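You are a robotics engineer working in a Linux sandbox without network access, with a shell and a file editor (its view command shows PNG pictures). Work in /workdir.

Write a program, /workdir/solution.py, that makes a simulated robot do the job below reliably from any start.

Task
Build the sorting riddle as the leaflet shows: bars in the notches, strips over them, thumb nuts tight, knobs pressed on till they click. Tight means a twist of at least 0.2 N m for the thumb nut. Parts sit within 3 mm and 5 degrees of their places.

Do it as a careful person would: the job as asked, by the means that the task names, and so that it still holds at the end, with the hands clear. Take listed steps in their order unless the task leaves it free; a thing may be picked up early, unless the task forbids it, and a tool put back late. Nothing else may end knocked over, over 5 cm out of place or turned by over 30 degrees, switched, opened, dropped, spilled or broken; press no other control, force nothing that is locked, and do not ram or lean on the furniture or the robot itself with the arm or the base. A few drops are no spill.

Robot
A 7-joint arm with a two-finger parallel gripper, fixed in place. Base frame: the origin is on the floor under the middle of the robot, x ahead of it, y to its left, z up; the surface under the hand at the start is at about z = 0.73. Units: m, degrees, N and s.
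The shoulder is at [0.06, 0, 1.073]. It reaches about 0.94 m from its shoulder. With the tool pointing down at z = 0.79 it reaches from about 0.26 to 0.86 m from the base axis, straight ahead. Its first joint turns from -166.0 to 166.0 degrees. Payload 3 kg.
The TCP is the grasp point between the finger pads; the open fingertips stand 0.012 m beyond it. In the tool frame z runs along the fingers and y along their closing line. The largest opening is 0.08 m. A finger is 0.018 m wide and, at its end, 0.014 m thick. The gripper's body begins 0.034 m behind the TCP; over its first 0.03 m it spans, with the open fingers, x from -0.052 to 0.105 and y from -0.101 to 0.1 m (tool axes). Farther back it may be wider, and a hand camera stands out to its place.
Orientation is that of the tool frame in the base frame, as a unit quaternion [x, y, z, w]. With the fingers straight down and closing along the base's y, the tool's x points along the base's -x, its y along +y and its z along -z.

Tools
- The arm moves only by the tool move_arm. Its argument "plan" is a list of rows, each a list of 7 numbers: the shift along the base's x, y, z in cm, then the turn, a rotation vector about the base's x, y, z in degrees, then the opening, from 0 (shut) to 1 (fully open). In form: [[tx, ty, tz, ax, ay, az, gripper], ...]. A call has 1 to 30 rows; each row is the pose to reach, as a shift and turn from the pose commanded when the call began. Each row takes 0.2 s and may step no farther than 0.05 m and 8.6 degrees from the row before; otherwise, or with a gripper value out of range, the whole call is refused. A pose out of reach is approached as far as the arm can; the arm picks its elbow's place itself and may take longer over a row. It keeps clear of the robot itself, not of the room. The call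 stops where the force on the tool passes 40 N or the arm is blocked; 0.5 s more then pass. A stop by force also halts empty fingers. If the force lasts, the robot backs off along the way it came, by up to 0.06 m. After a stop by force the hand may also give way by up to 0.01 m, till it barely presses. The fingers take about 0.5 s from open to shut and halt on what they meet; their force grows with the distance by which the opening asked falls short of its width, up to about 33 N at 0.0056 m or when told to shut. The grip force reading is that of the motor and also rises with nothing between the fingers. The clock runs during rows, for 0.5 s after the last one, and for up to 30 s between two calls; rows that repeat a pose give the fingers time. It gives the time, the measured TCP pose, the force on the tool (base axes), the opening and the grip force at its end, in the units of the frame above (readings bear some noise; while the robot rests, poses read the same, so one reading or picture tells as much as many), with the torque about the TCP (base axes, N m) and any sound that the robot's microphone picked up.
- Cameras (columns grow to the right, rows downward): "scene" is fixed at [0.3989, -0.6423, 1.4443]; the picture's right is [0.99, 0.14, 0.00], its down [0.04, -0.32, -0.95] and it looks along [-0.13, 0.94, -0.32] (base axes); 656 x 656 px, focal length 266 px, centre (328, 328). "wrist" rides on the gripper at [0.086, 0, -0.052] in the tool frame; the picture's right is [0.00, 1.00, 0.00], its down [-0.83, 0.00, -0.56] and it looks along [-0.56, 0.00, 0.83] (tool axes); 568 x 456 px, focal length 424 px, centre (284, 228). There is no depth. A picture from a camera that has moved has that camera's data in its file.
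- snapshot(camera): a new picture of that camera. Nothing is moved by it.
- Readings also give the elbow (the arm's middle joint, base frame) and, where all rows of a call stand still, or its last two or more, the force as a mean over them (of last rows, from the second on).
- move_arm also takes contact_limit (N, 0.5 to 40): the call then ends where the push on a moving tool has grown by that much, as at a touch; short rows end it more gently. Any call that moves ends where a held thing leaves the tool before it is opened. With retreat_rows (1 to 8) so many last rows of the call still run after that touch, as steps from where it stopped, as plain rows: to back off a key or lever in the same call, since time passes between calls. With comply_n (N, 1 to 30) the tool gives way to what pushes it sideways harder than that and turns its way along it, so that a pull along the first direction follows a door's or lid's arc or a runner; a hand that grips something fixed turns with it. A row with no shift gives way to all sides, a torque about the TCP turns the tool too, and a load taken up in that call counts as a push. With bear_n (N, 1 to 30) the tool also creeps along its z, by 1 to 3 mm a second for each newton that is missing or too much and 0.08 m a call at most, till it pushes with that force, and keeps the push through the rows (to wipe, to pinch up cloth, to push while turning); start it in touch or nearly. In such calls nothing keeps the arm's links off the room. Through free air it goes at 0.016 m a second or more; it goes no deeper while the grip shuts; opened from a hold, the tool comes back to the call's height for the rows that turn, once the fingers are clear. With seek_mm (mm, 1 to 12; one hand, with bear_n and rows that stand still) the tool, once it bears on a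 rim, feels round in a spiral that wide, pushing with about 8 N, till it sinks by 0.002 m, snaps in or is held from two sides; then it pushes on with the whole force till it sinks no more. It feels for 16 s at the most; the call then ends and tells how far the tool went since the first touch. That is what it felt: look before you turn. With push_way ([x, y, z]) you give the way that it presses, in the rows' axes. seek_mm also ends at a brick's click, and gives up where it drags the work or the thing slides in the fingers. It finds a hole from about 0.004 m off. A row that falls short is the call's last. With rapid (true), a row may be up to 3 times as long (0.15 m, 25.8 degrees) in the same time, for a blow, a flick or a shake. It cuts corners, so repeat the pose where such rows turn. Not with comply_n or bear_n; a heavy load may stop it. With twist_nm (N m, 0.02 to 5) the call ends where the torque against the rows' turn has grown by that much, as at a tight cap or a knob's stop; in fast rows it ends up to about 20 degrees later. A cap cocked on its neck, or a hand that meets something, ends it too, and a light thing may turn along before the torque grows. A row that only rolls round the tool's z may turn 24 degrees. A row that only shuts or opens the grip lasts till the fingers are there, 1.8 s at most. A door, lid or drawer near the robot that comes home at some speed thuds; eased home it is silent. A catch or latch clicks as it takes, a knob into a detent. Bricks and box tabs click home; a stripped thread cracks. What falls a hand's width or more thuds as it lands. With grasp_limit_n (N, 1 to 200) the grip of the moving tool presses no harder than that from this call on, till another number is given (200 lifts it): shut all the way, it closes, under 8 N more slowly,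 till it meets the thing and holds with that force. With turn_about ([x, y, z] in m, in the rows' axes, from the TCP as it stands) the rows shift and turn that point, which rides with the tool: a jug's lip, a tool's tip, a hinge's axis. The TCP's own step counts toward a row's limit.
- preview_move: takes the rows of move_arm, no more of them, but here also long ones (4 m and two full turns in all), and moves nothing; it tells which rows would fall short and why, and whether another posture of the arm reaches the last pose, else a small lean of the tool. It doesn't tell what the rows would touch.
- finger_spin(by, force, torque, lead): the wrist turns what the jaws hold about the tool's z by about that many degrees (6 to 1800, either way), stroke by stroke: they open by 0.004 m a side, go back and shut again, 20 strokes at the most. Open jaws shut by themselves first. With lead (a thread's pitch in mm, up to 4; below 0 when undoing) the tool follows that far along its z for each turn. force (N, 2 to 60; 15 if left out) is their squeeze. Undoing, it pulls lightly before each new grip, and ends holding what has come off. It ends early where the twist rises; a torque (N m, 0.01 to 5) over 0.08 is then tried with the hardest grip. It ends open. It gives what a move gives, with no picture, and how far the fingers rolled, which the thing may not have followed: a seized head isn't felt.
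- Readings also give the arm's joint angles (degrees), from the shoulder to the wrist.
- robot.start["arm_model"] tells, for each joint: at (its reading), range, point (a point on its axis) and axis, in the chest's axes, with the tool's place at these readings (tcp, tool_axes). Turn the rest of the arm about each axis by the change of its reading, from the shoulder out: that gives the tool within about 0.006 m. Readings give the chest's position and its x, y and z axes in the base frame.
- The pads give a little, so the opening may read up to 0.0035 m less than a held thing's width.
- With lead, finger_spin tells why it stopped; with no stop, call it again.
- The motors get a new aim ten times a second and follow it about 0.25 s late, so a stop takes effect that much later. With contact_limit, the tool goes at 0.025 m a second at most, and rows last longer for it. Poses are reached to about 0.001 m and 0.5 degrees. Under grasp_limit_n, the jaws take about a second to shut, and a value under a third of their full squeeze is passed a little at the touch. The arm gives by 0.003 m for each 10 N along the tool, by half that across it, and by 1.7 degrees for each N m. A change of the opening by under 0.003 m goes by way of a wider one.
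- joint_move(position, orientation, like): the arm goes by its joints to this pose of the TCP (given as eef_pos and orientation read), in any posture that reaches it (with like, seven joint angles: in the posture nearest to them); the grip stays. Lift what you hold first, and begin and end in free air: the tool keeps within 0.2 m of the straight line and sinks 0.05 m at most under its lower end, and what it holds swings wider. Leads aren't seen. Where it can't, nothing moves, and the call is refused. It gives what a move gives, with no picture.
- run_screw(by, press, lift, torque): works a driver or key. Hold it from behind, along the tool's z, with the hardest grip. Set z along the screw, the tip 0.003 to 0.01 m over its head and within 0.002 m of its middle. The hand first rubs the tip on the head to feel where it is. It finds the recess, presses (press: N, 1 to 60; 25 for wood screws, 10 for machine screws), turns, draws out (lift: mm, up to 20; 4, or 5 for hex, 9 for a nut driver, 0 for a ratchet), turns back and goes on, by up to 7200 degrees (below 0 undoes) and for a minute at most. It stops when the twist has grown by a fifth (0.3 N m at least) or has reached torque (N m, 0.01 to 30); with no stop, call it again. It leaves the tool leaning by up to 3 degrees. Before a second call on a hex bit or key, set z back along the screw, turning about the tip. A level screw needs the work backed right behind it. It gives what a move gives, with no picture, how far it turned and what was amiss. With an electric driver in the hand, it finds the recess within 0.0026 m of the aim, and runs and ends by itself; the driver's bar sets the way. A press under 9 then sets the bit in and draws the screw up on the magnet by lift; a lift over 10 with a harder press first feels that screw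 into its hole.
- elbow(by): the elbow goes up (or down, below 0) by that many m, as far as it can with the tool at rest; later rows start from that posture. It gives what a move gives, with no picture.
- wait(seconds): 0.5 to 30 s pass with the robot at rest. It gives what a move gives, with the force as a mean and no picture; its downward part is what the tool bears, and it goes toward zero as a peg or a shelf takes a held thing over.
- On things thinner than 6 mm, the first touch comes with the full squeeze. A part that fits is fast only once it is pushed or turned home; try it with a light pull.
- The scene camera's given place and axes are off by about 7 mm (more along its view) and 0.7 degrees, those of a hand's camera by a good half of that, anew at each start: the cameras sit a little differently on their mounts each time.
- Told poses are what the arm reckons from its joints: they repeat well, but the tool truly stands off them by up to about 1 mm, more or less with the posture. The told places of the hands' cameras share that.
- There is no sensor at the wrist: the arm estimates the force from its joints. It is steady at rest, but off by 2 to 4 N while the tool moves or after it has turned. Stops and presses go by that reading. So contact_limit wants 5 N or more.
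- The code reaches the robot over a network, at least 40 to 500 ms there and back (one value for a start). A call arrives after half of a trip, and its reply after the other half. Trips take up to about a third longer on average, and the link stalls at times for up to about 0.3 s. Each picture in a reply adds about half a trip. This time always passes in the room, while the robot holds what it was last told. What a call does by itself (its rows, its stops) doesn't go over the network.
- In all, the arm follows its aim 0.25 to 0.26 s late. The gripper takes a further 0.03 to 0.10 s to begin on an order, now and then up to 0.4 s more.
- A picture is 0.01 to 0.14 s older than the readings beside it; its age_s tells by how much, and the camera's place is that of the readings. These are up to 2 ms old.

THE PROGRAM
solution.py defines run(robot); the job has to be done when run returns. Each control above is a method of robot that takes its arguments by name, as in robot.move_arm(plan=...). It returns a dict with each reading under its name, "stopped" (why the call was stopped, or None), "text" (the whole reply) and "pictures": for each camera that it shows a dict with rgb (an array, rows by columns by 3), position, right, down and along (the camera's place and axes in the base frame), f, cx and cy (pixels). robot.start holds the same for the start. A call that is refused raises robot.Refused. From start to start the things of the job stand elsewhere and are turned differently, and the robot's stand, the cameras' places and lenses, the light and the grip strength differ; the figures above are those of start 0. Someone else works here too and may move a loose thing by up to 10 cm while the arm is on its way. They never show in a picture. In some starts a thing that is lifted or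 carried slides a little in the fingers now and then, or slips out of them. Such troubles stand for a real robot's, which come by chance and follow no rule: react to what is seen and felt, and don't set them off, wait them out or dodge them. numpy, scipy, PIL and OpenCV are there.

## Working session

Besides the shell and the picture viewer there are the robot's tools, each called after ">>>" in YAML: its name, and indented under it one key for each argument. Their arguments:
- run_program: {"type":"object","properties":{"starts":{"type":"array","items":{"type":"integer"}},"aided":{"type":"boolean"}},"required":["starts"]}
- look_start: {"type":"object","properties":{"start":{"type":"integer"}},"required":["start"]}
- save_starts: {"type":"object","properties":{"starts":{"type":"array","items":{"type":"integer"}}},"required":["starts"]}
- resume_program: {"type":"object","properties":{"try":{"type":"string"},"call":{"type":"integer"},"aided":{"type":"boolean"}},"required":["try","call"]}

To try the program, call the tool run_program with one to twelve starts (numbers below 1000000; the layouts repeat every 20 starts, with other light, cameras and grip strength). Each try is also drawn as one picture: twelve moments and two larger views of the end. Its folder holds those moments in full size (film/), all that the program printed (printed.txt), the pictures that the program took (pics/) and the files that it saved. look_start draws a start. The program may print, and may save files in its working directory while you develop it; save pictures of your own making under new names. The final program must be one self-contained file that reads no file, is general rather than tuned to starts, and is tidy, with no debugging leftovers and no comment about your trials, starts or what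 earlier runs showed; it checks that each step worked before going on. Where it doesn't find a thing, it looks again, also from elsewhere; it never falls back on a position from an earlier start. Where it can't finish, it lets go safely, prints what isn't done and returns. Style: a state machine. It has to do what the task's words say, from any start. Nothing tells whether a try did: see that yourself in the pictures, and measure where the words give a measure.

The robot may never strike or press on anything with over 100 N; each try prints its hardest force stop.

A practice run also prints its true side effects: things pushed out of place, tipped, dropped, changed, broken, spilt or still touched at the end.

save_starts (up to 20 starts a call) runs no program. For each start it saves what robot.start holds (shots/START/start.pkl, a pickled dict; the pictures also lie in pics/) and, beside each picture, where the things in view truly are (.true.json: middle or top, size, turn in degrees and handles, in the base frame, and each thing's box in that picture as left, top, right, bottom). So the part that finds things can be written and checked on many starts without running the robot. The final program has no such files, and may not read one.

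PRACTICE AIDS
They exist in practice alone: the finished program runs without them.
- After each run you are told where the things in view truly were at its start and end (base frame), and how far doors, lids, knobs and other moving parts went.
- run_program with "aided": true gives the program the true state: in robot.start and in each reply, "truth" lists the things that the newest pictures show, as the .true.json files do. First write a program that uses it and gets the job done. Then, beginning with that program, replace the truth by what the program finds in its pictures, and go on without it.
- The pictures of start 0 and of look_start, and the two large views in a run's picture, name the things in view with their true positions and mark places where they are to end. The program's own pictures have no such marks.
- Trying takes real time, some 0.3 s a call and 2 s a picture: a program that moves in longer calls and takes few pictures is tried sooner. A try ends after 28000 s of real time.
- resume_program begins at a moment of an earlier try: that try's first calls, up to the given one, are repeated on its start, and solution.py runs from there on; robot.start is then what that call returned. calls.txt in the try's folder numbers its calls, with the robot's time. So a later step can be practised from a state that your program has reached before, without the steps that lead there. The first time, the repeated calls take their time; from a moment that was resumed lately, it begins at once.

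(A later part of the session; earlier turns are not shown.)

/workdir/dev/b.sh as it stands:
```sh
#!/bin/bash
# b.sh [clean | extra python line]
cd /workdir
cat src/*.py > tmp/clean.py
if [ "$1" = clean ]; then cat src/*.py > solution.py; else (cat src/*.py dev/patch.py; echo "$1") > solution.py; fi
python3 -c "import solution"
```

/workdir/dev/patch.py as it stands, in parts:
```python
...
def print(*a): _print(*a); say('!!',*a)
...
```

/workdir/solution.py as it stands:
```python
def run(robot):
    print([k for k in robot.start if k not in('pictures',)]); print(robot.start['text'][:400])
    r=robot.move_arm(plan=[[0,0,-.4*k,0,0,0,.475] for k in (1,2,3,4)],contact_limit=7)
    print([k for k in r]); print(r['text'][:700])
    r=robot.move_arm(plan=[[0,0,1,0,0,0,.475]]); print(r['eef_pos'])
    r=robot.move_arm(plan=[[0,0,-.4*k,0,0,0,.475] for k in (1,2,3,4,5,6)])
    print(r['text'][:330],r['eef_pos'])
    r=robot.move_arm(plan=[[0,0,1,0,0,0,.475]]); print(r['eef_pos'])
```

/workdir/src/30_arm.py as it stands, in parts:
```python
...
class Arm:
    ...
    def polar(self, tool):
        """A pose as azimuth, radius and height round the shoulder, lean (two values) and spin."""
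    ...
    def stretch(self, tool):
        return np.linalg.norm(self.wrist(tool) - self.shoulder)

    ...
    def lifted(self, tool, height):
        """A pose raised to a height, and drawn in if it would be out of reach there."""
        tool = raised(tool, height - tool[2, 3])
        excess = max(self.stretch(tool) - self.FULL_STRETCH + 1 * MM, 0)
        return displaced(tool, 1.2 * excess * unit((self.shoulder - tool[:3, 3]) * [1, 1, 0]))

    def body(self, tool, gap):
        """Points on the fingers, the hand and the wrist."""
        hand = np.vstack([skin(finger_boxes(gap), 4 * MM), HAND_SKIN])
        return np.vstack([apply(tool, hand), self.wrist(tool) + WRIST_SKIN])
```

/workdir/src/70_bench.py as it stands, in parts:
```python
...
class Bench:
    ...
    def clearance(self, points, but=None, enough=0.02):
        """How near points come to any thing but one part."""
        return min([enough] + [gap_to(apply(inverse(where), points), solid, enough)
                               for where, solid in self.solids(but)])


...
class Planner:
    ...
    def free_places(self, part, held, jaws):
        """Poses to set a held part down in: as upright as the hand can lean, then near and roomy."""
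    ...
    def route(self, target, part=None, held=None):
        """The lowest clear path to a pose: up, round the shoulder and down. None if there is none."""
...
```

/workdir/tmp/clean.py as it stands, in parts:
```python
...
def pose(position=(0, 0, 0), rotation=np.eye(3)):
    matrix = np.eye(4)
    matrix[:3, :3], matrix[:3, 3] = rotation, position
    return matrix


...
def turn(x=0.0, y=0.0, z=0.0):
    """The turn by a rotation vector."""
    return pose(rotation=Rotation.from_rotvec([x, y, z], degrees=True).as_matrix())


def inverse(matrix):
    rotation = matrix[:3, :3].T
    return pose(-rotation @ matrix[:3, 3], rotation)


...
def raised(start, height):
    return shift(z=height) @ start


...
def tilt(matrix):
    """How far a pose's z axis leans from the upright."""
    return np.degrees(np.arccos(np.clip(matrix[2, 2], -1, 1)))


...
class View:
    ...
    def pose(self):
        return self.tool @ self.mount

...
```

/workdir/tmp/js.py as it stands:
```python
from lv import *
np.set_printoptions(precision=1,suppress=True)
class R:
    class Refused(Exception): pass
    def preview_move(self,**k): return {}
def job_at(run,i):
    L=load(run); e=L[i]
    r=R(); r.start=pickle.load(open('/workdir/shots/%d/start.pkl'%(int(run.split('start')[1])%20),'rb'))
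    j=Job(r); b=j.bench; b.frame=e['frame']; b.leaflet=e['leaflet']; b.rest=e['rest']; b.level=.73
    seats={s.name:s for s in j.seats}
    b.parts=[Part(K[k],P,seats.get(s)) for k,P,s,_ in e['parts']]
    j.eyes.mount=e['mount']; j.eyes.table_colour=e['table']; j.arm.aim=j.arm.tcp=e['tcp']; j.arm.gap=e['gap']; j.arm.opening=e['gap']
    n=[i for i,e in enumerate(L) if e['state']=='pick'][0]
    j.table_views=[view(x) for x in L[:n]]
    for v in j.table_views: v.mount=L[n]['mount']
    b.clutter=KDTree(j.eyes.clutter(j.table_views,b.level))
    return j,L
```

```bash
cd /workdir/tmp; cat > c92.py <<'E'
from js import *
run,i='040_start92',75
j,L=job_at(run,i); e=L[i]
k=[n for n,p in enumerate(e['parts']) if p[3]][0]; part=j.part=j.bench.parts[k]
tool=raised(e['tcp'],-.03); held=pose(np.array([-2,0,8.4])*MM,(inverse(DOWN)@turn(y=155.2))[:3,:3])
j.arm.aim=j.arm.tcp=tool; j.arm.gap=.027; j.arm.opening=0; part.pose=tool@held; print(tilt(part.pose))
for p in itertools.islice(j.planner.free_places(part,held,.034),0,14,2):
    t=p@inverse(held); print(p[:3,3]*1000,round(tilt(p)),bool(j.planner.route(raised(t,.03),part,held)),j.arm.polar(t)[[0,3,4,5]])
for h in (0,.01,.02,.04,.08,.15):
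    t=j.arm.lifted(tool,tool[2,3]+.03+h); print(h,'%.1f'%(j.bench.clearance(j.arm.body(t,.027),part)*1000),'%.3f'%j.arm.stretch(t))
E
python3 c92.py
```

```text
179.65840303596568
[653.8 264.3 737.5] 180 True [ 24.1 -21.5 -12.4 119.9]
[766.1  74.1 737.5] 180 True [  6.1 -21.5 -12.4 119.9]
[739.1  35.5 737.5] 180 True [  3.1 -21.5 -12.4 119.9]
[709.1  33.9 737.5] 180 True [  3.1 -21.5 -12.4 119.9]
[770.   -0.1 737.5] 180 True [  0.1 -21.5 -12.4 119.9]
[710.   -0.1 737.5] 180 True [  0.1 -21.5 -12.4 119.9]
[680.   -0.1 737.5] 180 True [  0.1 -21.5 -12.3 119.9]
0 18.0 0.654
0.01 20.0 0.652
0.02 20.0 0.650
0.04 20.0 0.646
0.08 20.0 0.641
0.15 20.0 0.638
```

```bash
cd /workdir && dev/b.sh "INJECT={'thumb nut':1,'knob':.4}; NASTY=.25; QUICK=1; STOP_AT='inspect'
$(cat dev/inject.py)"
```

```text
(no output)
```

>>> run_program:
  starts: [92,95,91,93,96,98]
  aided: true

```text
start 92: the program ran to its end; ended at 1148 s after 633 calls; force stops 0; side effects: none; picture: runs/043_start92/film.png
truly, at the start (base frame, m): aluminium bar middle [0.191, 0.578, 0.753], turned 45.0 degrees; aluminium bar middle [0.219, 0.597, 0.753], turned 45.0 degrees; aluminium bar middle [0.248, 0.616, 0.753], turned 45.0 degrees; aluminium bar middle [0.276, 0.635, 0.753], turned 45.0 degrees; aluminium bar middle [0.304, 0.654, 0.753], turned 45.0 degrees; aluminium bar middle [0.333, 0.672, 0.753], turned 45.0 degrees; aluminium bar middle [0.361, 0.691, 0.753], turned 45.0 degrees; clamp strip middle [0.607, 0.342, 0.735], turned 45.0 degrees; clamp strip middle [0.428, 0.256, 0.735], turned 150.0 degrees; thumb nut middle [0.727, 0.233, 0.737], turned -130.0 degrees; thumb nut middle [0.78, 0.312, 0.737], turned 127.0 degrees; thumb nut middle [0.664, 0.142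, 0.737], turned 129.0 degrees; thumb nut middle [0.786, 0.224, 0.737], turned -140.0 degrees; red knob middle [0.738, 0.359, 0.747], turned 79.0 degrees; red knob middle [0.594, 0.143, 0.747], turned -119.0 degrees; riddle frame middle [0.486, 0.458, 0.757], turned -45.0 degrees
truly, at the end (base frame, m): aluminium bar middle [0.458, 0.43, 0.761], turned -134.0 degrees; aluminium bar middle [0.444, 0.416, 0.761], turned 46.0 degrees; aluminium bar middle [0.487, 0.458, 0.761], turned -134.0 degrees; aluminium bar middle [0.472, 0.444, 0.761], turned -134.0 degrees; aluminium bar middle [0.5, 0.473, 0.761], turned 46.0 degrees; aluminium bar middle [0.514, 0.487, 0.761], turned -134.0 degrees; aluminium bar middle [0.528, 0.501, 0.761], turned -134.0 degrees; clamp strip middle [0.558, 0.388, 0.771], turned 46.0 degrees; clamp strip middle [0.415, 0.529, 0.771], turned 46.0 degrees; thumb nut middle [0.617, 0.449, 0.789], turned 165.0 degrees; thumb nut middle [0.498, 0.328, 0.789], turned 28.0 degrees; thumb nut middle [0.355, 0.468, 0.789], turned -110.0 degrees; thumb nut middle [0.474, 0.589, 0.789], turned -134.0 degrees; red knob middle [0.546, 0.519, 0.783], turned 140.0 degrees; red knob middle [0.427, 0.398, 0.783], turned 32.0 degrees; riddle frame middle [0.486, 0.458, 0.757], turned -44.0 degrees
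thumb nut 1: the part is not in the fingers
thumb nut 2: the part is not in the fingers
thumb nut 3: the part is not in the fingers
thumb nut 4: the part is not in the fingers
knob 1: the part is not in the fingers
The riddle is built.
real 1373 s

start 95: the program ran to its end; ended at 1004 s after 522 calls; force stops 0; side effects: none; picture: runs/043_start95/film.png
truly, at the start (base frame, m): aluminium bar middle [0.305, 0.574, 0.753], turned 0.0 degrees; aluminium bar middle [0.329, 0.598, 0.753], turned 0.0 degrees; aluminium bar middle [0.354, 0.622, 0.753], turned 0.0 degrees; aluminium bar middle [0.378, 0.645, 0.753], turned 0.0 degrees; aluminium bar middle [0.403, 0.669, 0.753], turned 0.0 degrees; aluminium bar middle [0.427, 0.693, 0.753], turned 0.0 degrees; aluminium bar middle [0.452, 0.716, 0.753], turned 0.0 degrees; clamp strip middle [0.335, 0.281, 0.735], turned -46.0 degrees; clamp strip middle [0.582, 0.188, 0.735], turned -138.0 degrees; thumb nut middle [0.75, 0.344, 0.737], turned -104.0 degrees; thumb nut middle [0.478, 0.022, 0.737], turned -175.0 degrees; thumb nut middle [0.722, 0.436, 0.737], turned -36.0 degrees; thumb nut middle [0.821, 0.007, 0.737], turned -26.0 degrees; red knob middle [0.733, 0.102, 0.747], turned 104.0 degrees; red knob middle [0.675, 0.037, 0.747], turned -50.0 degrees; riddle frame middle [0.557, 0.388, 0.757], turned -45.0 degrees
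truly, at the end (base frame, m): aluminium bar middle [0.559, 0.387, 0.761], turned -135.0 degrees; aluminium bar middle [0.544, 0.373, 0.761], turned 45.0 degrees; aluminium bar middle [0.53, 0.359, 0.761], turned -135.0 degrees; aluminium bar middle [0.587, 0.416, 0.761], turned 45.0 degrees; aluminium bar middle [0.572, 0.402, 0.761], turned 45.0 degrees; aluminium bar middle [0.6, 0.43, 0.761], turned 45.0 degrees; aluminium bar middle [0.516, 0.345, 0.761], turned -135.0 degrees; clamp strip middle [0.488, 0.458, 0.771], turned 45.0 degrees; clamp strip middle [0.629, 0.317, 0.771], turned 45.0 degrees; thumb nut middle [0.548, 0.518, 0.789], turned 136.0 degrees; thumb nut middle [0.427, 0.398, 0.789], turned 121.0 degrees; thumb nut middle [0.569, 0.257, 0.789], turned 105.0 degrees; red knob middle [0.618, 0.448, 0.783], turned 134.0 degrees; red knob middle [0.498, 0.327, 0.783], turned -20.0 degrees; riddle frame middle [0.558, 0.387, 0.757], turned -45.0 degrees; leaflet middle [0.798, 0.612, 0.863], turned -51.0 degrees
thumb nut 1: the part is not in the fingers
thumb nut 2: the part is not in the fingers
thumb nut 3: the part is not in the fingers
thumb nut 4: the part is not in the fingers
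The riddle is built.
real 1182 s

start 91: the program ran to its end; ended at 974 s after 562 calls; force stops 0; side effects: none; picture: runs/043_start91/film.png
truly, at the start (base frame, m): aluminium bar middle [0.204, 0.618, 0.753], turned 0.0 degrees; aluminium bar middle [0.221, 0.648, 0.753], turned 0.0 degrees; aluminium bar middle [0.238, 0.677, 0.753], turned 0.0 degrees; aluminium bar middle [0.255, 0.706, 0.753], turned 0.0 degrees; aluminium bar middle [0.272, 0.736, 0.753], turned 0.0 degrees; aluminium bar middle [0.289, 0.765, 0.753], turned 0.0 degrees; aluminium bar middle [0.306, 0.795, 0.753], turned 0.0 degrees; clamp strip middle [0.676, 0.273, 0.735], turned -125.0 degrees; clamp strip middle [0.379, 0.224, 0.735], turned -31.0 degrees; thumb nut middle [0.841, 0.411, 0.737], turned 154.0 degrees; thumb nut middle [0.658, 0.366, 0.737], turned -122.0 degrees; thumb nut middle [0.685, 0.447, 0.737], turned -78.0 degrees; thumb nut middle [0.694, 0.136, 0.737], turned 103.0 degrees; red knob middle [0.535, 0.131, 0.747], turned 130.0 degrees; red knob middle [0.363, 0.352, 0.747], turned -91.0 degrees
truly, at the end (base frame, m): aluminium bar middle [0.493, 0.537, 0.761], turned 45.0 degrees; aluminium bar middle [0.451, 0.495, 0.761], turned 45.0 degrees; aluminium bar middle [0.437, 0.48, 0.761], turned 45.0 degrees; aluminium bar middle [0.479, 0.523, 0.761], turned -135.0 degrees; aluminium bar middle [0.465, 0.509, 0.761], turned 45.0 degrees; aluminium bar middle [0.423, 0.466, 0.761], turned -135.0 degrees; aluminium bar middle [0.41, 0.451, 0.761], turned -135.0 degrees; clamp strip middle [0.522, 0.424, 0.771], turned 46.0 degrees; clamp strip middle [0.38, 0.564, 0.771], turned 45.0 degrees; thumb nut middle [0.841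, 0.411, 0.737], turned 154.0 degrees; thumb nut middle [0.582, 0.484, 0.789], turned 165.0 degrees; thumb nut middle [0.581, 0.48, 0.804], turned -63.0 degrees; thumb nut middle [0.32, 0.504, 0.789], turned -1.0 degrees; red knob middle [0.535, 0.131, 0.747], turned 130.0 degrees; red knob middle [0.363, 0.352, 0.747], turned -91.0 degrees
thumb nut 1: the part is not in the fingers
thumb nut 2: the part is not in the fingers
thumb nut 3: the part is not in the fingers
Gave up: no thumb nut is to be found. Not done: thumb nut 3, thumb nut 4, knob 1, knob 2.
real 1105 s

start 93: the program ran to its end; ended at 1505 s after 687 calls; force stops 0; side effects: none; picture: runs/043_start93/film.png
truly, at the start (base frame, m): aluminium bar middle [0.483, 0.467, 0.753], turned 0.0 degrees; aluminium bar middle [0.517, 0.471, 0.753], turned 0.0 degrees; aluminium bar middle [0.551, 0.476, 0.753], turned 0.0 degrees; aluminium bar middle [0.584, 0.48, 0.753], turned 0.0 degrees; aluminium bar middle [0.618, 0.484, 0.753], turned 0.0 degrees; aluminium bar middle [0.652, 0.489, 0.753], turned 0.0 degrees; aluminium bar middle [0.685, 0.493, 0.753], turned 0.0 degrees; clamp strip middle [0.592, 0.006, 0.735], turned -175.0 degrees; clamp strip middle [0.754, 0.041, 0.735], turned 83.0 degrees; thumb nut middle [0.621, -0.16, 0.737], turned 62.0 degrees; thumb nut middle [0.567, -0.14, 0.737], turned 61.0 degrees; thumb nut middle [0.424, -0.046, 0.737], turned -69.0 degrees; thumb nut middle [0.837, -0.157, 0.737], turned 32.0 degrees; red knob middle [0.719, -0.227, 0.747], turned 44.0 degrees; red knob middle [0.574, -0.219, 0.747], turned -167.0 degrees; riddle frame middle [0.618, 0.18, 0.757], turned -90.0 degrees
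truly, at the end (base frame, m): aluminium bar middle [0.598, 0.181, 0.761], turned 0.0 degrees; aluminium bar middle [0.578, 0.179, 0.761], turned 0.0 degrees; aluminium bar middle [0.558, 0.18, 0.761], turned 0.0 degrees; aluminium bar middle [0.618, 0.18, 0.761], turned 180.0 degrees; aluminium bar middle [0.638, 0.181, 0.761], turned 180.0 degrees; aluminium bar middle [0.678, 0.179, 0.761], turned 0.0 degrees; aluminium bar middle [0.658, 0.18, 0.761], turned 0.0 degrees; clamp strip middle [0.617, 0.08, 0.771], turned 180.0 degrees; clamp strip middle [0.619, 0.28, 0.771], turned 180.0 degrees; thumb nut middle [0.702, 0.079, 0.789], turned -14.0 degrees; thumb nut middle [0.533, 0.28, 0.789], turned -119.0 degrees; thumb nut middle [0.532, 0.08, 0.789], turned 0.0 degrees; red knob middle [0.703, 0.179, 0.783], turned -152.0 degrees; red knob middle [0.533, 0.18, 0.783], turned -123.0 degrees; riddle frame middle [0.618, 0.18, 0.757], turned -90.0 degrees; leaflet middle [0.926, 0.255, 0.863], turned -82.0 degrees
thumb nut 1: the part is not in the fingers
thumb nut 2: the part is not in the fingers
thumb nut 3: the part is not in the fingers
thumb nut 4: the part is not in the fingers
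thumb nut 4: no grip is in reach and clear
knob 2: the part is not where it was
knob 2: the part is not in the fingers
The riddle is built.
real 1718 s

start 96: the program ran to its end; ended at 1574 s after 781 calls; force stops 0; side effects: none; picture: runs/043_start96/film.png
truly, at the start (base frame, m): aluminium bar middle [0.087, 0.586, 0.753], turned 0.0 degrees; aluminium bar middle [0.095, 0.619, 0.753], turned 0.0 degrees; aluminium bar middle [0.102, 0.652, 0.753], turned 0.0 degrees; aluminium bar middle [0.109, 0.685, 0.753], turned 0.0 degrees; aluminium bar middle [0.116, 0.718, 0.753], turned 0.0 degrees; aluminium bar middle [0.124, 0.752, 0.753], turned 0.0 degrees; aluminium bar middle [0.131, 0.785, 0.753], turned 0.0 degrees; clamp strip middle [0.247, 0.407, 0.735], turned 164.0 degrees; clamp strip middle [0.402, 0.336, 0.735], turned -148.0 degrees; thumb nut middle [0.626, 0.427, 0.737], turned -143.0 degrees; thumb nut middle [0.728, 0.247, 0.737], turned -90.0 degrees; thumb nut middle [0.565, 0.291, 0.737], turned -47.0 degrees; thumb nut middle [0.744, 0.463, 0.737], turned -91.0 degrees; red knob middle [0.613, 0.269, 0.747], turned -4.0 degrees; red knob middle [0.488, 0.326, 0.747], turned 21.0 degrees; bar rest middle [0.109, 0.685, 0.741], turned -12.0 degrees
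truly, at the end (base frame, m): aluminium bar middle [0.423, 0.608, 0.761], turned -135.0 degrees; aluminium bar middle [0.409, 0.594, 0.76], turned 139.0 degrees; aluminium bar middle [0.394, 0.579, 0.761], turned -135.0 degrees; aluminium bar middle [0.366, 0.551, 0.761], turned -135.0 degrees; aluminium bar middle [0.352, 0.537, 0.761], turned -135.0 degrees; aluminium bar middle [0.38, 0.565, 0.76], turned 138.0 degrees; aluminium bar middle [0.338, 0.523, 0.761], turned -135.0 degrees; clamp strip middle [0.309, 0.636, 0.771], turned -135.0 degrees; thumb nut middle [0.37, 0.696, 0.789], turned 91.0 degrees; thumb nut middle [0.249, 0.576, 0.789], turned 59.0 degrees; red knob middle [0.44, 0.626, 0.783], turned 26.0 degrees; red knob middle [0.32, 0.505, 0.783], turned -152.0 degrees; riddle frame middle [0.38, 0.565, 0.757], turned -45.0 degrees; leaflet middle [0.492, 0.873, 0.863], turned -40.0 degrees; bar rest middle [0.109, 0.685, 0.741], turned -12.0 degrees
thumb nut 1: the part is not in the fingers
thumb nut 2: the part is not in the fingers
thumb nut 3: the part is not in the fingers
thumb nut 4: the part is not in the fingers
knob 1: the part is not in the fingers
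The riddle is built.
real 1819 s

start 98: the program ran to its end; ended at 1542 s after 797 calls; force stops 0; side effects: none; picture: runs/043_start98/film.png
truly, at the start (base frame, m): aluminium bar middle [0.446, 0.28, 0.753], turned 0.0 degrees; aluminium bar middle [0.478, 0.269, 0.753], turned 0.0 degrees; aluminium bar middle [0.511, 0.259, 0.753], turned 0.0 degrees; aluminium bar middle [0.543, 0.248, 0.753], turned 0.0 degrees; aluminium bar middle [0.575, 0.237, 0.753], turned 0.0 degrees; aluminium bar middle [0.608, 0.227, 0.753], turned 0.0 degrees; aluminium bar middle [0.64, 0.216, 0.753], turned 0.0 degrees; clamp strip middle [0.657, -0.222, 0.735], turned -155.0 degrees; clamp strip middle [0.569, -0.413, 0.735], turned -175.0 degrees; thumb nut middle [0.531, -0.199, 0.737], turned -18.0 degrees; thumb nut middle [0.466, 0.021, 0.737], turned -30.0 degrees; thumb nut middle [0.358, -0.134, 0.737], turned 176.0 degrees; red knob middle [0.659, -0.353, 0.747], turned -43.0 degrees; red knob middle [0.482, -0.134, 0.747], turned 136.0 degrees; riddle frame middle [0.618, -0.02, 0.757], turned -90.0 degrees
truly, at the end (base frame, m): aluminium bar middle [0.558, -0.019, 0.761], turned -180.0 degrees; aluminium bar middle [0.579, -0.02, 0.761], turned -180.0 degrees; aluminium bar middle [0.638, -0.02, 0.761], turned -180.0 degrees; aluminium bar middle [0.659, -0.019, 0.76], turned -140.0 degrees; aluminium bar middle [0.678, -0.02, 0.761], turned -180.0 degrees; aluminium bar middle [0.618, -0.02, 0.761], turned -180.0 degrees; aluminium bar middle [0.598, -0.02, 0.76], turned 103.0 degrees; clamp strip middle [0.618, 0.081, 0.771], turned 0.0 degrees; clamp strip middle [0.619, -0.12, 0.771], turned 0.0 degrees; thumb nut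 middle [0.703, 0.081, 0.789], turned -138.0 degrees; thumb nut middle [0.533, -0.119, 0.789], turned 149.0 degrees; thumb nut middle [0.533, 0.081, 0.789], turned 153.0 degrees; red knob middle [0.533, -0.019, 0.783], turned -8.0 degrees; red knob middle [0.703, -0.019, 0.783], turned 172.0 degrees; riddle frame middle [0.618, -0.019, 0.757], turned -90.0 degrees; leaflet middle [0.91, -0.132, 0.863], turned -88.0 degrees
thumb nut 1: the part is not in the fingers
thumb nut 2: the part is not in the fingers
thumb nut 2: the part is not where it was
thumb nut 3: the part is not in the fingers
thumb nut 4: the part is not in the fingers
knob 1: the part is not in the fingers
knob 2: the part is not in the fingers
The riddle is built.
real 1750 s
```

```bash
cd /workdir && grep -H "!! short" runs/043*/trace.txt | cut -c6-170 | head -20; grep -c "passed its" runs/043*/trace.txt | tr '\n' ' '; dev/b.sh clean; wc -l solution.py; awk 'length>120{print FNR": "length}' solution.py; grep -n "print(" solution.py; grep -n "#" solution.py | cut -c1-150
```

```text
runs/043_start91/trace.txt:0 runs/043_start92/trace.txt:0 runs/043_start93/trace.txt:0 runs/043_start95/trace.txt:0 runs/043_start96/trace.txt:0 runs/043_start98/trace.txt:0 1648 solution.py
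1107:            print("The riddle is built.")
1111:            print(f"Gave up: {reason}. Not done: {', '.join(undone)}.")
1114:        print(f"{self.seat.name if self.seat else 'survey'}: {trouble}")
23:FINGERTIP = 12 * MM     # how far the fingertips stand beyond the TCP
34:# ---------------------------------------------------------------- geometry
130:# ---------------------------------------------------------------- the arm
141:    skin(boxes(((-19, -98, -33), (19, 98, -40)),          # palm
144:               ((-54, -19, -43), (-30, 19, -84)),         # box on its back
145:               ((78, -15, -45), (97, 15, -54)),           # camera
147:               ((30, -5, -66), (66, 5, -96))), 10 * MM),  # its stalk
148:    skin(boxes(((-33, -103, -76), (33, 103, -115)),       # back of the palm
149:               ((-35, -95, -115), (35, 50, -160)),        # last link
317:# ---------------------------------------------------------------- pictures
321:# Tests on log ratios to the table's colour: red over green, blue over green, brightness.
488:# ---------------------------------------------------------------- shapes (given in mm)
570:# The frame: its origin is on the table, and its x runs along the bars.
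573:    ((-112, s * 75, 0), (112, s * 95, 35)),                                             # rail
574:    ((s * 88, -95, 0), (s * 112, 95, 25)),                                              # end piece
578:    *[((s * 88, y - 4.7, 0), (s * 112, y + 4.7, 32.5)) for y in range(-50, 51, 20)],    # teeth
580:    ((-83, s * 95, 0), (83, s * 116, 14)),                                              # battens
582:    ((-5, s * 80, 35), (5, s * 90, 49)),                                                # peg, with a margin
583:    ((s * 95, 80, 35), (s * 105, 90, 55)),                                              # studs, likewise
608:# The leaflet: its origin is the middle of its lower edge; y runs up the board, which leans back.
614:# The bars' rest: its origin is on the table, and its x runs along the bars.
626:    depth: float        # how far its middle lies beyond the TCP when it is held
627:    hover: float        # how high over its seat it is lined up
675:    rise: float = 0.0       # how far a nut that is on its stud has still to be run down
677:    stray: bool = False     # it fell or was moved, and may be in the way
690:# ---------------------------------------------------------------- seeing
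849:# ---------------------------------------------------------------- planning
858:        self.clutter = None     # the points on the table's level that were not seen to be bare table
903:        # Off the middle, so that the camera sees the part's near end; by its far end only as a last resort.
1015:        drop = 3 * MM if kind.long else 0       # the fingertips may come down before a long part does
1066:# ---------------------------------------------------------------- the job
1068:STROKE_ROW = 22.5           # the roll of the wrist in one row of a stroke
1070:THREAD_LENGTH = 6.2 * MM    # from where a nut's thread takes to where it is seated
1071:RUNNING_GRIP = 27           # N; the pads then slip on a seated nut before they strain anything
1072:TIGHT_TWIST = 0.28          # N m, with a margin over the 0.2 that count as tight
1074:LEEWAY = 3 * MM             # how much too high a fitted part may feel
1075:FALLEN_HEIGHTS = np.arange(5, 70, 3.5) * MM     # over the table, where a fallen part may lie
1081:    MOST_TROUBLES = 8       # for any one seat
1091:        self.seat = None        # the seat being worked on
1092:        self.part = None        # the part being worked with
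1093:        self.grip = None        # the grip planned on it
1094:        self.held = None        # its pose in the tool's axes, while it is in the fingers
1095:        self.around = None      # its turn in the seat
1123:    # ---- states: getting to know the table
1161:    # ---- states: fitting one part
1380:    # ---- states: when something went wrong
1431:    # ---- moving
1528:    # ---- looking
```

>>> run_program:
  starts: [110,111,112,113,114,115,116,117,118,119]

```text
start 110: the program ran to its end; ended at 1071 s after 487 calls; force stops 0; side effects: none; picture: runs/044_start110/film.png
truly, at the start (base frame, m): aluminium bar middle [0.077, 0.66, 0.753], turned 0.0 degrees; aluminium bar middle [0.105, 0.68, 0.753], turned 0.0 degrees; aluminium bar middle [0.132, 0.699, 0.753], turned 0.0 degrees; aluminium bar middle [0.16, 0.718, 0.753], turned 0.0 degrees; aluminium bar middle [0.188, 0.738, 0.753], turned 0.0 degrees; aluminium bar middle [0.216, 0.757, 0.753], turned 0.0 degrees; aluminium bar middle [0.244, 0.777, 0.753], turned 0.0 degrees; clamp strip middle [0.468, 0.362, 0.735], turned 53.0 degrees; clamp strip middle [0.556, 0.124, 0.735], turned 28.0 degrees; thumb nut middle [0.725, 0.462, 0.737], turned -130.0 degrees; thumb nut middle [0.351, 0.279, 0.737], turned -117.0 degrees; thumb nut middle [0.742, 0.375, 0.737], turned 158.0 degrees; thumb nut middle [0.242, 0.476, 0.737], turned 55.0 degrees; red knob middle [0.521, 0.616, 0.747], turned -114.0 degrees; red knob middle [0.567, 0.494, 0.747], turned 43.0 degrees; riddle frame middle [0.38, 0.564, 0.757], turned -45.0 degrees
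truly, at the end (base frame, m): aluminium bar middle [0.408, 0.592, 0.761], turned -135.0 degrees; aluminium bar middle [0.38, 0.564, 0.761], turned -135.0 degrees; aluminium bar middle [0.352, 0.536, 0.76], turned -86.0 degrees; aluminium bar middle [0.337, 0.522, 0.761], turned -135.0 degrees; aluminium bar middle [0.366, 0.55, 0.761], turned -135.0 degrees; aluminium bar middle [0.394, 0.579, 0.761], turned -135.0 degrees; aluminium bar middle [0.422, 0.607, 0.761], turned 45.0 degrees; clamp strip middle [0.45, 0.493, 0.771], turned -135.0 degrees; clamp strip middle [0.31, 0.636, 0.771], turned 45.0 degrees; thumb nut middle [0.39, 0.433, 0.783], turned 166.0 degrees; thumb nut middle [0.249, 0.575, 0.783], turned -125.0 degrees; thumb nut middle [0.37, 0.695, 0.783], turned 172.0 degrees; thumb nut middle [0.511, 0.552, 0.783], turned -19.0 degrees; red knob middle [0.441, 0.624, 0.783], turned -159.0 degrees; red knob middle [0.32, 0.504, 0.783], turned 57.0 degrees; riddle frame middle [0.38, 0.564, 0.757], turned -45.0 degrees
The riddle is built.

start 111: the program ran to its end; ended at 913 s after 515 calls; force stops 0; side effects: none; picture: runs/044_start111/film.png
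truly, at the start (base frame, m): aluminium bar middle [0.204, 0.618, 0.753], turned 0.0 degrees; aluminium bar middle [0.221, 0.648, 0.753], turned 0.0 degrees; aluminium bar middle [0.238, 0.677, 0.753], turned 0.0 degrees; aluminium bar middle [0.255, 0.706, 0.753], turned 0.0 degrees; aluminium bar middle [0.272, 0.736, 0.753], turned 0.0 degrees; aluminium bar middle [0.289, 0.765, 0.753], turned 0.0 degrees; aluminium bar middle [0.306, 0.795, 0.753], turned 0.0 degrees; clamp strip middle [0.676, 0.273, 0.735], turned -125.0 degrees; clamp strip middle [0.379, 0.224, 0.735], turned -31.0 degrees; thumb nut middle [0.841, 0.411, 0.737], turned 154.0 degrees; thumb nut middle [0.658, 0.366, 0.737], turned -122.0 degrees; thumb nut middle [0.685, 0.447, 0.737], turned -78.0 degrees; thumb nut middle [0.694, 0.136, 0.737], turned 103.0 degrees; red knob middle [0.535, 0.131, 0.747], turned 130.0 degrees; red knob middle [0.363, 0.352, 0.747], turned -91.0 degrees; riddle frame middle [0.451, 0.494, 0.757], turned -45.0 degrees
truly, at the end (base frame, m): aluminium bar middle [0.465, 0.507, 0.761], turned -135.0 degrees; aluminium bar middle [0.451, 0.494, 0.761], turned -136.0 degrees; aluminium bar middle [0.436, 0.48, 0.761], turned 44.0 degrees; aluminium bar middle [0.479, 0.522, 0.761], turned 45.0 degrees; aluminium bar middle [0.494, 0.535, 0.761], turned -136.0 degrees; aluminium bar middle [0.422, 0.466, 0.761], turned 45.0 degrees; aluminium bar middle [0.408, 0.452, 0.761], turned -136.0 degrees; clamp strip middle [0.521, 0.423, 0.771], turned 44.0 degrees; clamp strip middle [0.381, 0.565, 0.771], turned 44.0 degrees; thumb nut middle [0.46, 0.363, 0.783], turned 73.0 degrees; thumb nut middle [0.581, 0.482, 0.783], turned -143.0 degrees; thumb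 nut middle [0.441, 0.625, 0.783], turned -71.0 degrees; thumb nut middle [0.32, 0.506, 0.783], turned 161.0 degrees; red knob middle [0.39, 0.434, 0.783], turned 174.0 degrees; red knob middle [0.511, 0.553, 0.783], turned -121.0 degrees; riddle frame middle [0.451, 0.494, 0.757], turned -46.0 degrees
thumb nut 1: the part is not where it was
The riddle is built.

start 112: the program ran to its end; ended at 964 s after 473 calls; force stops 0; side effects: none; picture: runs/044_start112/film.png
truly, at the start (base frame, m): aluminium bar middle [0.191, 0.578, 0.753], turned 45.0 degrees; aluminium bar middle [0.219, 0.597, 0.753], turned 45.0 degrees; aluminium bar middle [0.248, 0.616, 0.753], turned 45.0 degrees; aluminium bar middle [0.276, 0.635, 0.753], turned 45.0 degrees; aluminium bar middle [0.304, 0.653, 0.753], turned 45.0 degrees; aluminium bar middle [0.333, 0.672, 0.753], turned 45.0 degrees; aluminium bar middle [0.361, 0.691, 0.753], turned 45.0 degrees; clamp strip middle [0.607, 0.342, 0.735], turned 45.0 degrees; clamp strip middle [0.428, 0.256, 0.735], turned 150.0 degrees; thumb nut middle [0.727, 0.233, 0.737], turned -130.0 degrees; thumb nut middle [0.78, 0.312, 0.737], turned 127.0 degrees; thumb nut middle [0.664, 0.142, 0.737], turned 129.0 degrees; thumb nut middle [0.786, 0.224, 0.737], turned -140.0 degrees; red knob middle [0.738, 0.359, 0.747], turned 79.0 degrees; red knob middle [0.594, 0.143, 0.747], turned -120.0 degrees
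truly, at the end (base frame, m): aluminium bar middle [0.458, 0.43, 0.76], turned 155.0 degrees; aluminium bar middle [0.444, 0.416, 0.761], turned 44.0 degrees; aluminium bar middle [0.516, 0.486, 0.76], turned -136.0 degrees; aluminium bar middle [0.529, 0.5, 0.761], turned 44.0 degrees; aluminium bar middle [0.487, 0.458, 0.76], turned 44.0 degrees; aluminium bar middle [0.473, 0.444, 0.761], turned 44.0 degrees; aluminium bar middle [0.501, 0.472, 0.761], turned 44.0 degrees; clamp strip middle [0.556, 0.386, 0.771], turned 44.0 degrees; clamp strip middle [0.416, 0.53, 0.771], turned 45.0 degrees; thumb nut middle [0.617, 0.446, 0.783], turned 127.0 degrees; thumb nut middle [0.496, 0.327, 0.783], turned 21.0 degrees; thumb nut middle [0.356, 0.47, 0.783], turned 139.0 degrees; thumb nut middle [0.477, 0.589, 0.783], turned -134.0 degrees; red knob middle [0.547, 0.518, 0.783], turned 64.0 degrees; red knob middle [0.426, 0.399, 0.783], turned -90.0 degrees; riddle frame middle [0.486, 0.458, 0.757], turned -46.0 degrees
The riddle is built.

start 113: the program ran to its end; ended at 1066 s after 477 calls; force stops 0; side effects: none; picture: runs/044_start113/film.png
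truly, at the start (base frame, m): aluminium bar middle [0.483, 0.467, 0.753], turned 0.0 degrees; aluminium bar middle [0.517, 0.471, 0.753], turned 0.0 degrees; aluminium bar middle [0.551, 0.476, 0.753], turned 0.0 degrees; aluminium bar middle [0.584, 0.48, 0.753], turned 0.0 degrees; aluminium bar middle [0.618, 0.484, 0.753], turned 0.0 degrees; aluminium bar middle [0.652, 0.489, 0.753], turned 0.0 degrees; aluminium bar middle [0.685, 0.493, 0.753], turned 0.0 degrees; clamp strip middle [0.592, 0.006, 0.735], turned -175.0 degrees; clamp strip middle [0.754, 0.041, 0.735], turned 83.0 degrees; thumb nut middle [0.621, -0.16, 0.737], turned 62.0 degrees; thumb nut middle [0.567, -0.14, 0.737], turned 61.0 degrees; thumb nut middle [0.424, -0.046, 0.737], turned -69.0 degrees; thumb nut middle [0.837, -0.157, 0.737], turned 32.0 degrees; red knob middle [0.719, -0.227, 0.747], turned 44.0 degrees; red knob middle [0.574, -0.219, 0.747], turned -167.0 degrees
truly, at the end (base frame, m): aluminium bar middle [0.577, 0.18, 0.761], turned 0.0 degrees; aluminium bar middle [0.557, 0.18, 0.76], turned 114.0 degrees; aluminium bar middle [0.617, 0.18, 0.761], turned 0.0 degrees; aluminium bar middle [0.598, 0.18, 0.76], turned 143.0 degrees; aluminium bar middle [0.638, 0.18, 0.761], turned 180.0 degrees; aluminium bar middle [0.677, 0.18, 0.76], turned 125.0 degrees; aluminium bar middle [0.657, 0.18, 0.761], turned 0.0 degrees; clamp strip middle [0.617, 0.08, 0.771], turned 180.0 degrees; clamp strip middle [0.618, 0.28, 0.771], turned 180.0 degrees; thumb nut middle [0.703, 0.28, 0.783], turned 71.0 degrees; thumb nut middle [0.702, 0.08, 0.783], turned 43.0 degrees; thumb nut middle [0.533, 0.281, 0.783], turned -61.0 degrees; thumb nut middle [0.532, 0.081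, 0.783], turned 29.0 degrees; red knob middle [0.702, 0.18, 0.783], turned 72.0 degrees; red knob middle [0.532, 0.181, 0.783], turned -123.0 degrees; riddle frame middle [0.617, 0.18, 0.757], turned -90.0 degrees
The riddle is built.

start 114: the program ran to its end; ended at 999 s after 511 calls; force stops 0; side effects: none; picture: runs/044_start114/film.png
truly, at the start (base frame, m): aluminium bar middle [0.206, 0.622, 0.753], turned 0.0 degrees; aluminium bar middle [0.239, 0.631, 0.753], turned 0.0 degrees; aluminium bar middle [0.271, 0.641, 0.753], turned 0.0 degrees; aluminium bar middle [0.304, 0.651, 0.753], turned 0.0 degrees; aluminium bar middle [0.336, 0.66, 0.753], turned 0.0 degrees; aluminium bar middle [0.369, 0.67, 0.753], turned 0.0 degrees; aluminium bar middle [0.402, 0.68, 0.753], turned 0.0 degrees; clamp strip middle [0.48, 0.148, 0.735], turned 48.0 degrees; clamp strip middle [0.613, 0.171, 0.735], turned 35.0 degrees; thumb nut middle [0.803, 0.092, 0.737], turned -8.0 degrees; thumb nut middle [0.424, 0.262, 0.737], turned 107.0 degrees; thumb nut middle [0.809, 0.276, 0.737], turned 17.0 degrees; thumb nut middle [0.74, 0.366, 0.737], turned 151.0 degrees; red knob middle [0.657, 0.023, 0.747], turned 104.0 degrees; red knob middle [0.735, 0.173, 0.747], turned 132.0 degrees
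truly, at the end (base frame, m): aluminium bar middle [0.55, 0.451, 0.761], turned -135.0 degrees; aluminium bar middle [0.536, 0.437, 0.761], turned -135.0 degrees; aluminium bar middle [0.522, 0.422, 0.76], turned 130.0 degrees; aluminium bar middle [0.564, 0.465, 0.761], turned -135.0 degrees; aluminium bar middle [0.493, 0.394, 0.76], turned 130.0 degrees; aluminium bar middle [0.479, 0.38, 0.76], turned 130.0 degrees; aluminium bar middle [0.507, 0.408, 0.76], turned 130.0 degrees; clamp strip middle [0.451, 0.495, 0.771], turned -135.0 degrees; clamp strip middle [0.591, 0.352, 0.771], turned -135.0 degrees; thumb nut middle [0.652, 0.412, 0.783], turned -24.0 degrees; thumb nut middle [0.39, 0.434, 0.783], turned 21.0 degrees; thumb nut middle [0.531, 0.292, 0.783], turned -22.0 degrees; thumb nut middle [0.511, 0.554, 0.783], turned 100.0 degrees; red knob middle [0.461, 0.363, 0.783], turned 149.0 degrees; red knob middle [0.581, 0.483, 0.783], turned 152.0 degrees; riddle frame middle [0.521, 0.423, 0.757], turned -45.0 degrees
thumb nut 1: the part is not where it was
The riddle is built.

start 115: the program ran to its end; ended at 952 s after 492 calls; force stops 0; side effects: none; picture: runs/044_start115/film.png
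truly, at the start (base frame, m): aluminium bar middle [0.305, 0.574, 0.753], turned 0.0 degrees; aluminium bar middle [0.329, 0.598, 0.753], turned 0.0 degrees; aluminium bar middle [0.354, 0.622, 0.753], turned 0.0 degrees; aluminium bar middle [0.378, 0.645, 0.753], turned 0.0 degrees; aluminium bar middle [0.403, 0.669, 0.753], turned 0.0 degrees; aluminium bar middle [0.427, 0.693, 0.753], turned 0.0 degrees; aluminium bar middle [0.452, 0.716, 0.753], turned 0.0 degrees; clamp strip middle [0.335, 0.281, 0.735], turned -46.0 degrees; clamp strip middle [0.582, 0.188, 0.735], turned -138.0 degrees; thumb nut middle [0.75, 0.344, 0.737], turned -104.0 degrees; thumb nut middle [0.478, 0.022, 0.737], turned -175.0 degrees; thumb nut middle [0.722, 0.436, 0.737], turned -36.0 degrees; thumb nut middle [0.821, 0.007, 0.737], turned -26.0 degrees; red knob middle [0.733, 0.102, 0.747], turned 104.0 degrees; red knob middle [0.675, 0.037, 0.747], turned -50.0 degrees; riddle frame middle [0.557, 0.388, 0.757], turned -45.0 degrees
truly, at the end (base frame, m): aluminium bar middle [0.585, 0.417, 0.76], turned -57.0 degrees; aluminium bar middle [0.57, 0.403, 0.76], turned -57.0 degrees; aluminium bar middle [0.556, 0.389, 0.76], turned -57.0 degrees; aluminium bar middle [0.542, 0.375, 0.76], turned -57.0 degrees; aluminium bar middle [0.528, 0.361, 0.76], turned -58.0 degrees; aluminium bar middle [0.599, 0.431, 0.76], turned -57.0 degrees; aluminium bar middle [0.513, 0.346, 0.761], turned -135.0 degrees; clamp strip middle [0.486, 0.459, 0.771], turned 45.0 degrees; clamp strip middle [0.626, 0.316, 0.771], turned 45.0 degrees; thumb nut middle [0.547, 0.519, 0.783], turned -173.0 degrees; thumb nut middle [0.426, 0.399, 0.783], turned -156.0 degrees; thumb nut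 middle [0.566, 0.257, 0.783], turned 85.0 degrees; thumb nut middle [0.687, 0.376, 0.783], turned -32.0 degrees; red knob middle [0.617, 0.448, 0.783], turned 134.0 degrees; red knob middle [0.496, 0.328, 0.783], turned -5.0 degrees; riddle frame middle [0.557, 0.388, 0.757], turned -45.0 degrees
thumb nut 1: the part is not where it was
The riddle is built.

start 116: the program ran to its end; ended at 1057 s after 578 calls; force stops 0; side effects: none; picture: runs/044_start116/film.png
truly, at the start (base frame, m): aluminium bar middle [0.087, 0.586, 0.753], turned 0.0 degrees; aluminium bar middle [0.095, 0.619, 0.753], turned 0.0 degrees; aluminium bar middle [0.102, 0.652, 0.753], turned 0.0 degrees; aluminium bar middle [0.109, 0.685, 0.753], turned 0.0 degrees; aluminium bar middle [0.116, 0.718, 0.753], turned 0.0 degrees; aluminium bar middle [0.124, 0.752, 0.753], turned 0.0 degrees; aluminium bar middle [0.131, 0.785, 0.753], turned 0.0 degrees; clamp strip middle [0.247, 0.407, 0.735], turned 164.0 degrees; clamp strip middle [0.402, 0.336, 0.735], turned -148.0 degrees; thumb nut middle [0.626, 0.427, 0.737], turned -143.0 degrees; thumb nut middle [0.728, 0.247, 0.737], turned -90.0 degrees; thumb nut middle [0.565, 0.291, 0.737], turned -47.0 degrees; thumb nut middle [0.744, 0.463, 0.737], turned -91.0 degrees; red knob middle [0.613, 0.269, 0.747], turned -4.0 degrees; red knob middle [0.488, 0.326, 0.747], turned 21.0 degrees
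truly, at the end (base frame, m): aluminium bar middle [0.423, 0.606, 0.761], turned 45.0 degrees; aluminium bar middle [0.409, 0.592, 0.761], turned -135.0 degrees; aluminium bar middle [0.394, 0.578, 0.761], turned 45.0 degrees; aluminium bar middle [0.38, 0.564, 0.761], turned 45.0 degrees; aluminium bar middle [0.366, 0.55, 0.761], turned -135.0 degrees; aluminium bar middle [0.351, 0.536, 0.761], turned -135.0 degrees; aluminium bar middle [0.337, 0.522, 0.761], turned 45.0 degrees; clamp strip middle [0.31, 0.635, 0.771], turned -135.0 degrees; clamp strip middle [0.45, 0.493, 0.771], turned 45.0 degrees; thumb nut middle [0.37, 0.695, 0.783], turned 143.0 degrees; thumb nut middle [0.511, 0.552, 0.783], turned -95.0 degrees; thumb nut middle [0.249, 0.575, 0.783], turned -35.0 degrees; thumb nut middle [0.39, 0.433, 0.783], turned -142.0 degrees; red knob middle [0.441, 0.624, 0.783], turned 27.0 degrees; red knob middle [0.32, 0.504, 0.783], turned 51.0 degrees; riddle frame middle [0.38, 0.564, 0.757], turned -45.0 degrees
thumb nut 2: the part is not in the fingers
thumb nut 3: the part is not in the fingers
The riddle is built.

start 117: the program ran to its end; ended at 1193 s after 603 calls; force stops 0; side effects: none; picture: runs/044_start117/film.png
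truly, at the start (base frame, m): aluminium bar middle [0.457, 0.217, 0.753], turned 0.0 degrees; aluminium bar middle [0.49, 0.209, 0.753], turned 0.0 degrees; aluminium bar middle [0.523, 0.201, 0.753], turned 0.0 degrees; aluminium bar middle [0.557, 0.194, 0.753], turned 0.0 degrees; aluminium bar middle [0.59, 0.186, 0.753], turned 0.0 degrees; aluminium bar middle [0.623, 0.178, 0.753], turned 0.0 degrees; aluminium bar middle [0.656, 0.17, 0.753], turned 0.0 degrees; clamp strip middle [0.364, -0.18, 0.735], turned 141.0 degrees; clamp strip middle [0.567, -0.281, 0.735], turned 7.0 degrees; thumb nut middle [0.453, -0.45, 0.737], turned 90.0 degrees; thumb nut middle [0.453, -0.371, 0.737], turned 49.0 degrees; thumb nut middle [0.589, -0.374, 0.737], turned 130.0 degrees; thumb nut middle [0.67, -0.398, 0.737], turned 104.0 degrees; red knob middle [0.625, -0.53, 0.747], turned 14.0 degrees; red knob middle [0.604, -0.47, 0.747], turned 165.0 degrees; riddle frame middle [0.618, -0.07, 0.757], turned -90.0 degrees
truly, at the end (base frame, m): aluminium bar middle [0.678, -0.071, 0.76], turned 90.0 degrees; aluminium bar middle [0.598, -0.07, 0.761], turned 180.0 degrees; aluminium bar middle [0.578, -0.07, 0.761], turned 180.0 degrees; aluminium bar middle [0.558, -0.07, 0.761], turned 180.0 degrees; aluminium bar middle [0.657, -0.071, 0.76], turned 90.0 degrees; aluminium bar middle [0.637, -0.071, 0.761], turned 180.0 degrees; aluminium bar middle [0.617, -0.071, 0.761], turned 180.0 degrees; clamp strip middle [0.618, 0.03, 0.771], turned 180.0 degrees; clamp strip middle [0.616, -0.17, 0.771], turned 180.0 degrees; thumb nut middle [0.702, -0.17, 0.783], turned 89.0 degrees; thumb nut middle [0.533, 0.031, 0.783], turned 63.0 degrees; thumb nut middle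 [0.703, 0.03, 0.783], turned 161.0 degrees; thumb nut middle [0.532, -0.169, 0.783], turned 87.0 degrees; red knob middle [0.702, -0.07, 0.783], turned 59.0 degrees; red knob middle [0.532, -0.069, 0.783], turned -166.0 degrees; riddle frame middle [0.617, -0.07, 0.757], turned -90.0 degrees
thumb nut 3: the nut could not be turned (the fingers missed it)
thumb nut 3: it is not in its place
The riddle is built.

start 118: the program ran to its end; ended at 999 s after 524 calls; force stops 0; side effects: none; picture: runs/044_start118/film.png
truly, at the start (base frame, m): aluminium bar middle [0.446, 0.28, 0.753], turned 0.0 degrees; aluminium bar middle [0.478, 0.269, 0.753], turned 0.0 degrees; aluminium bar middle [0.51, 0.259, 0.753], turned 0.0 degrees; aluminium bar middle [0.543, 0.248, 0.753], turned 0.0 degrees; aluminium bar middle [0.575, 0.238, 0.753], turned 0.0 degrees; aluminium bar middle [0.607, 0.227, 0.753], turned 0.0 degrees; aluminium bar middle [0.64, 0.216, 0.753], turned 0.0 degrees; clamp strip middle [0.657, -0.222, 0.735], turned -155.0 degrees; clamp strip middle [0.569, -0.412, 0.735], turned -175.0 degrees; thumb nut middle [0.531, -0.198, 0.737], turned -18.0 degrees; thumb nut middle [0.466, 0.021, 0.737], turned -30.0 degrees; thumb nut middle [0.374, -0.338, 0.737], turned -148.0 degrees; thumb nut middle [0.358, -0.134, 0.737], turned 176.0 degrees; red knob middle [0.659, -0.353, 0.747], turned -43.0 degrees; red knob middle [0.482, -0.133, 0.747], turned 136.0 degrees
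truly, at the end (base frame, m): aluminium bar middle [0.557, -0.02, 0.761], turned 180.0 degrees; aluminium bar middle [0.577, -0.02, 0.761], turned 180.0 degrees; aluminium bar middle [0.637, -0.02, 0.761], turned 0.0 degrees; aluminium bar middle [0.657, -0.02, 0.761], turned 180.0 degrees; aluminium bar middle [0.677, -0.02, 0.761], turned 0.0 degrees; aluminium bar middle [0.617, -0.02, 0.761], turned 180.0 degrees; aluminium bar middle [0.597, -0.02, 0.761], turned 0.0 degrees; clamp strip middle [0.618, 0.079, 0.771], turned 0.0 degrees; clamp strip middle [0.617, -0.12, 0.771], turned 0.0 degrees; thumb nut middle [0.702, -0.121, 0.783], turned -38.0 degrees; thumb nut middle [0.703, 0.079, 0.783], turned -109.0 degrees; thumb nut middle [0.533, 0.08, 0.783], turned -124.0 degrees; thumb nut middle [0.532, -0.12, 0.783], turned 71.0 degrees; red knob middle [0.532, -0.02, 0.783], turned -14.0 degrees; red knob middle [0.702, -0.021, 0.783], turned -149.0 degrees; riddle frame middle [0.617, -0.02, 0.757], turned -90.0 degrees
The riddle is built.

start 119: the program ran to its end; ended at 1058 s after 497 calls; force stops 0; side effects: none; picture: runs/044_start119/film.png
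truly, at the start (base frame, m): aluminium bar middle [0.227, 0.453, 0.753], turned 0.0 degrees; aluminium bar middle [0.238, 0.484, 0.753], turned 0.0 degrees; aluminium bar middle [0.25, 0.516, 0.753], turned 0.0 degrees; aluminium bar middle [0.262, 0.548, 0.753], turned 0.0 degrees; aluminium bar middle [0.274, 0.58, 0.753], turned 0.0 degrees; aluminium bar middle [0.286, 0.612, 0.753], turned 0.0 degrees; aluminium bar middle [0.297, 0.644, 0.753], turned 0.0 degrees; clamp strip middle [0.829, 0.036, 0.735], turned 25.0 degrees; clamp strip middle [0.802, 0.324, 0.735], turned 157.0 degrees; thumb nut middle [0.641, 0.205, 0.737], turned 77.0 degrees; thumb nut middle [0.711, 0.467, 0.737], turned 109.0 degrees; thumb nut middle [0.789, 0.223, 0.737], turned -154.0 degrees; thumb nut middle [0.712, 0.24, 0.737], turned 40.0 degrees; red knob middle [0.539, 0.185, 0.747], turned 145.0 degrees; red knob middle [0.721, 0.059, 0.747], turned 56.0 degrees; riddle frame middle [0.522, 0.423, 0.757], turned -45.0 degrees
truly, at the end (base frame, m): aluminium bar middle [0.493, 0.395, 0.76], turned 121.0 degrees; aluminium bar middle [0.479, 0.381, 0.761], turned -136.0 degrees; aluminium bar middle [0.536, 0.437, 0.761], turned -136.0 degrees; aluminium bar middle [0.521, 0.423, 0.76], turned 125.0 degrees; aluminium bar middle [0.507, 0.409, 0.76], turned 125.0 degrees; aluminium bar middle [0.564, 0.465, 0.761], turned -136.0 degrees; aluminium bar middle [0.551, 0.45, 0.761], turned -136.0 degrees; clamp strip middle [0.452, 0.495, 0.771], turned -136.0 degrees; clamp strip middle [0.592, 0.351, 0.771], turned 44.0 degrees; thumb nut middle [0.391, 0.435, 0.783], turned 70.0 degrees; thumb nut middle [0.531, 0.292, 0.783], turned 146.0 degrees; thumb nut middle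 [0.512, 0.554, 0.783], turned -165.0 degrees; thumb nut middle [0.652, 0.411, 0.783], turned 19.0 degrees; red knob middle [0.461, 0.364, 0.783], turned 174.0 degrees; red knob middle [0.582, 0.483, 0.783], turned 100.0 degrees; riddle frame middle [0.522, 0.423, 0.757], turned -46.0 degrees
The riddle is built.
```

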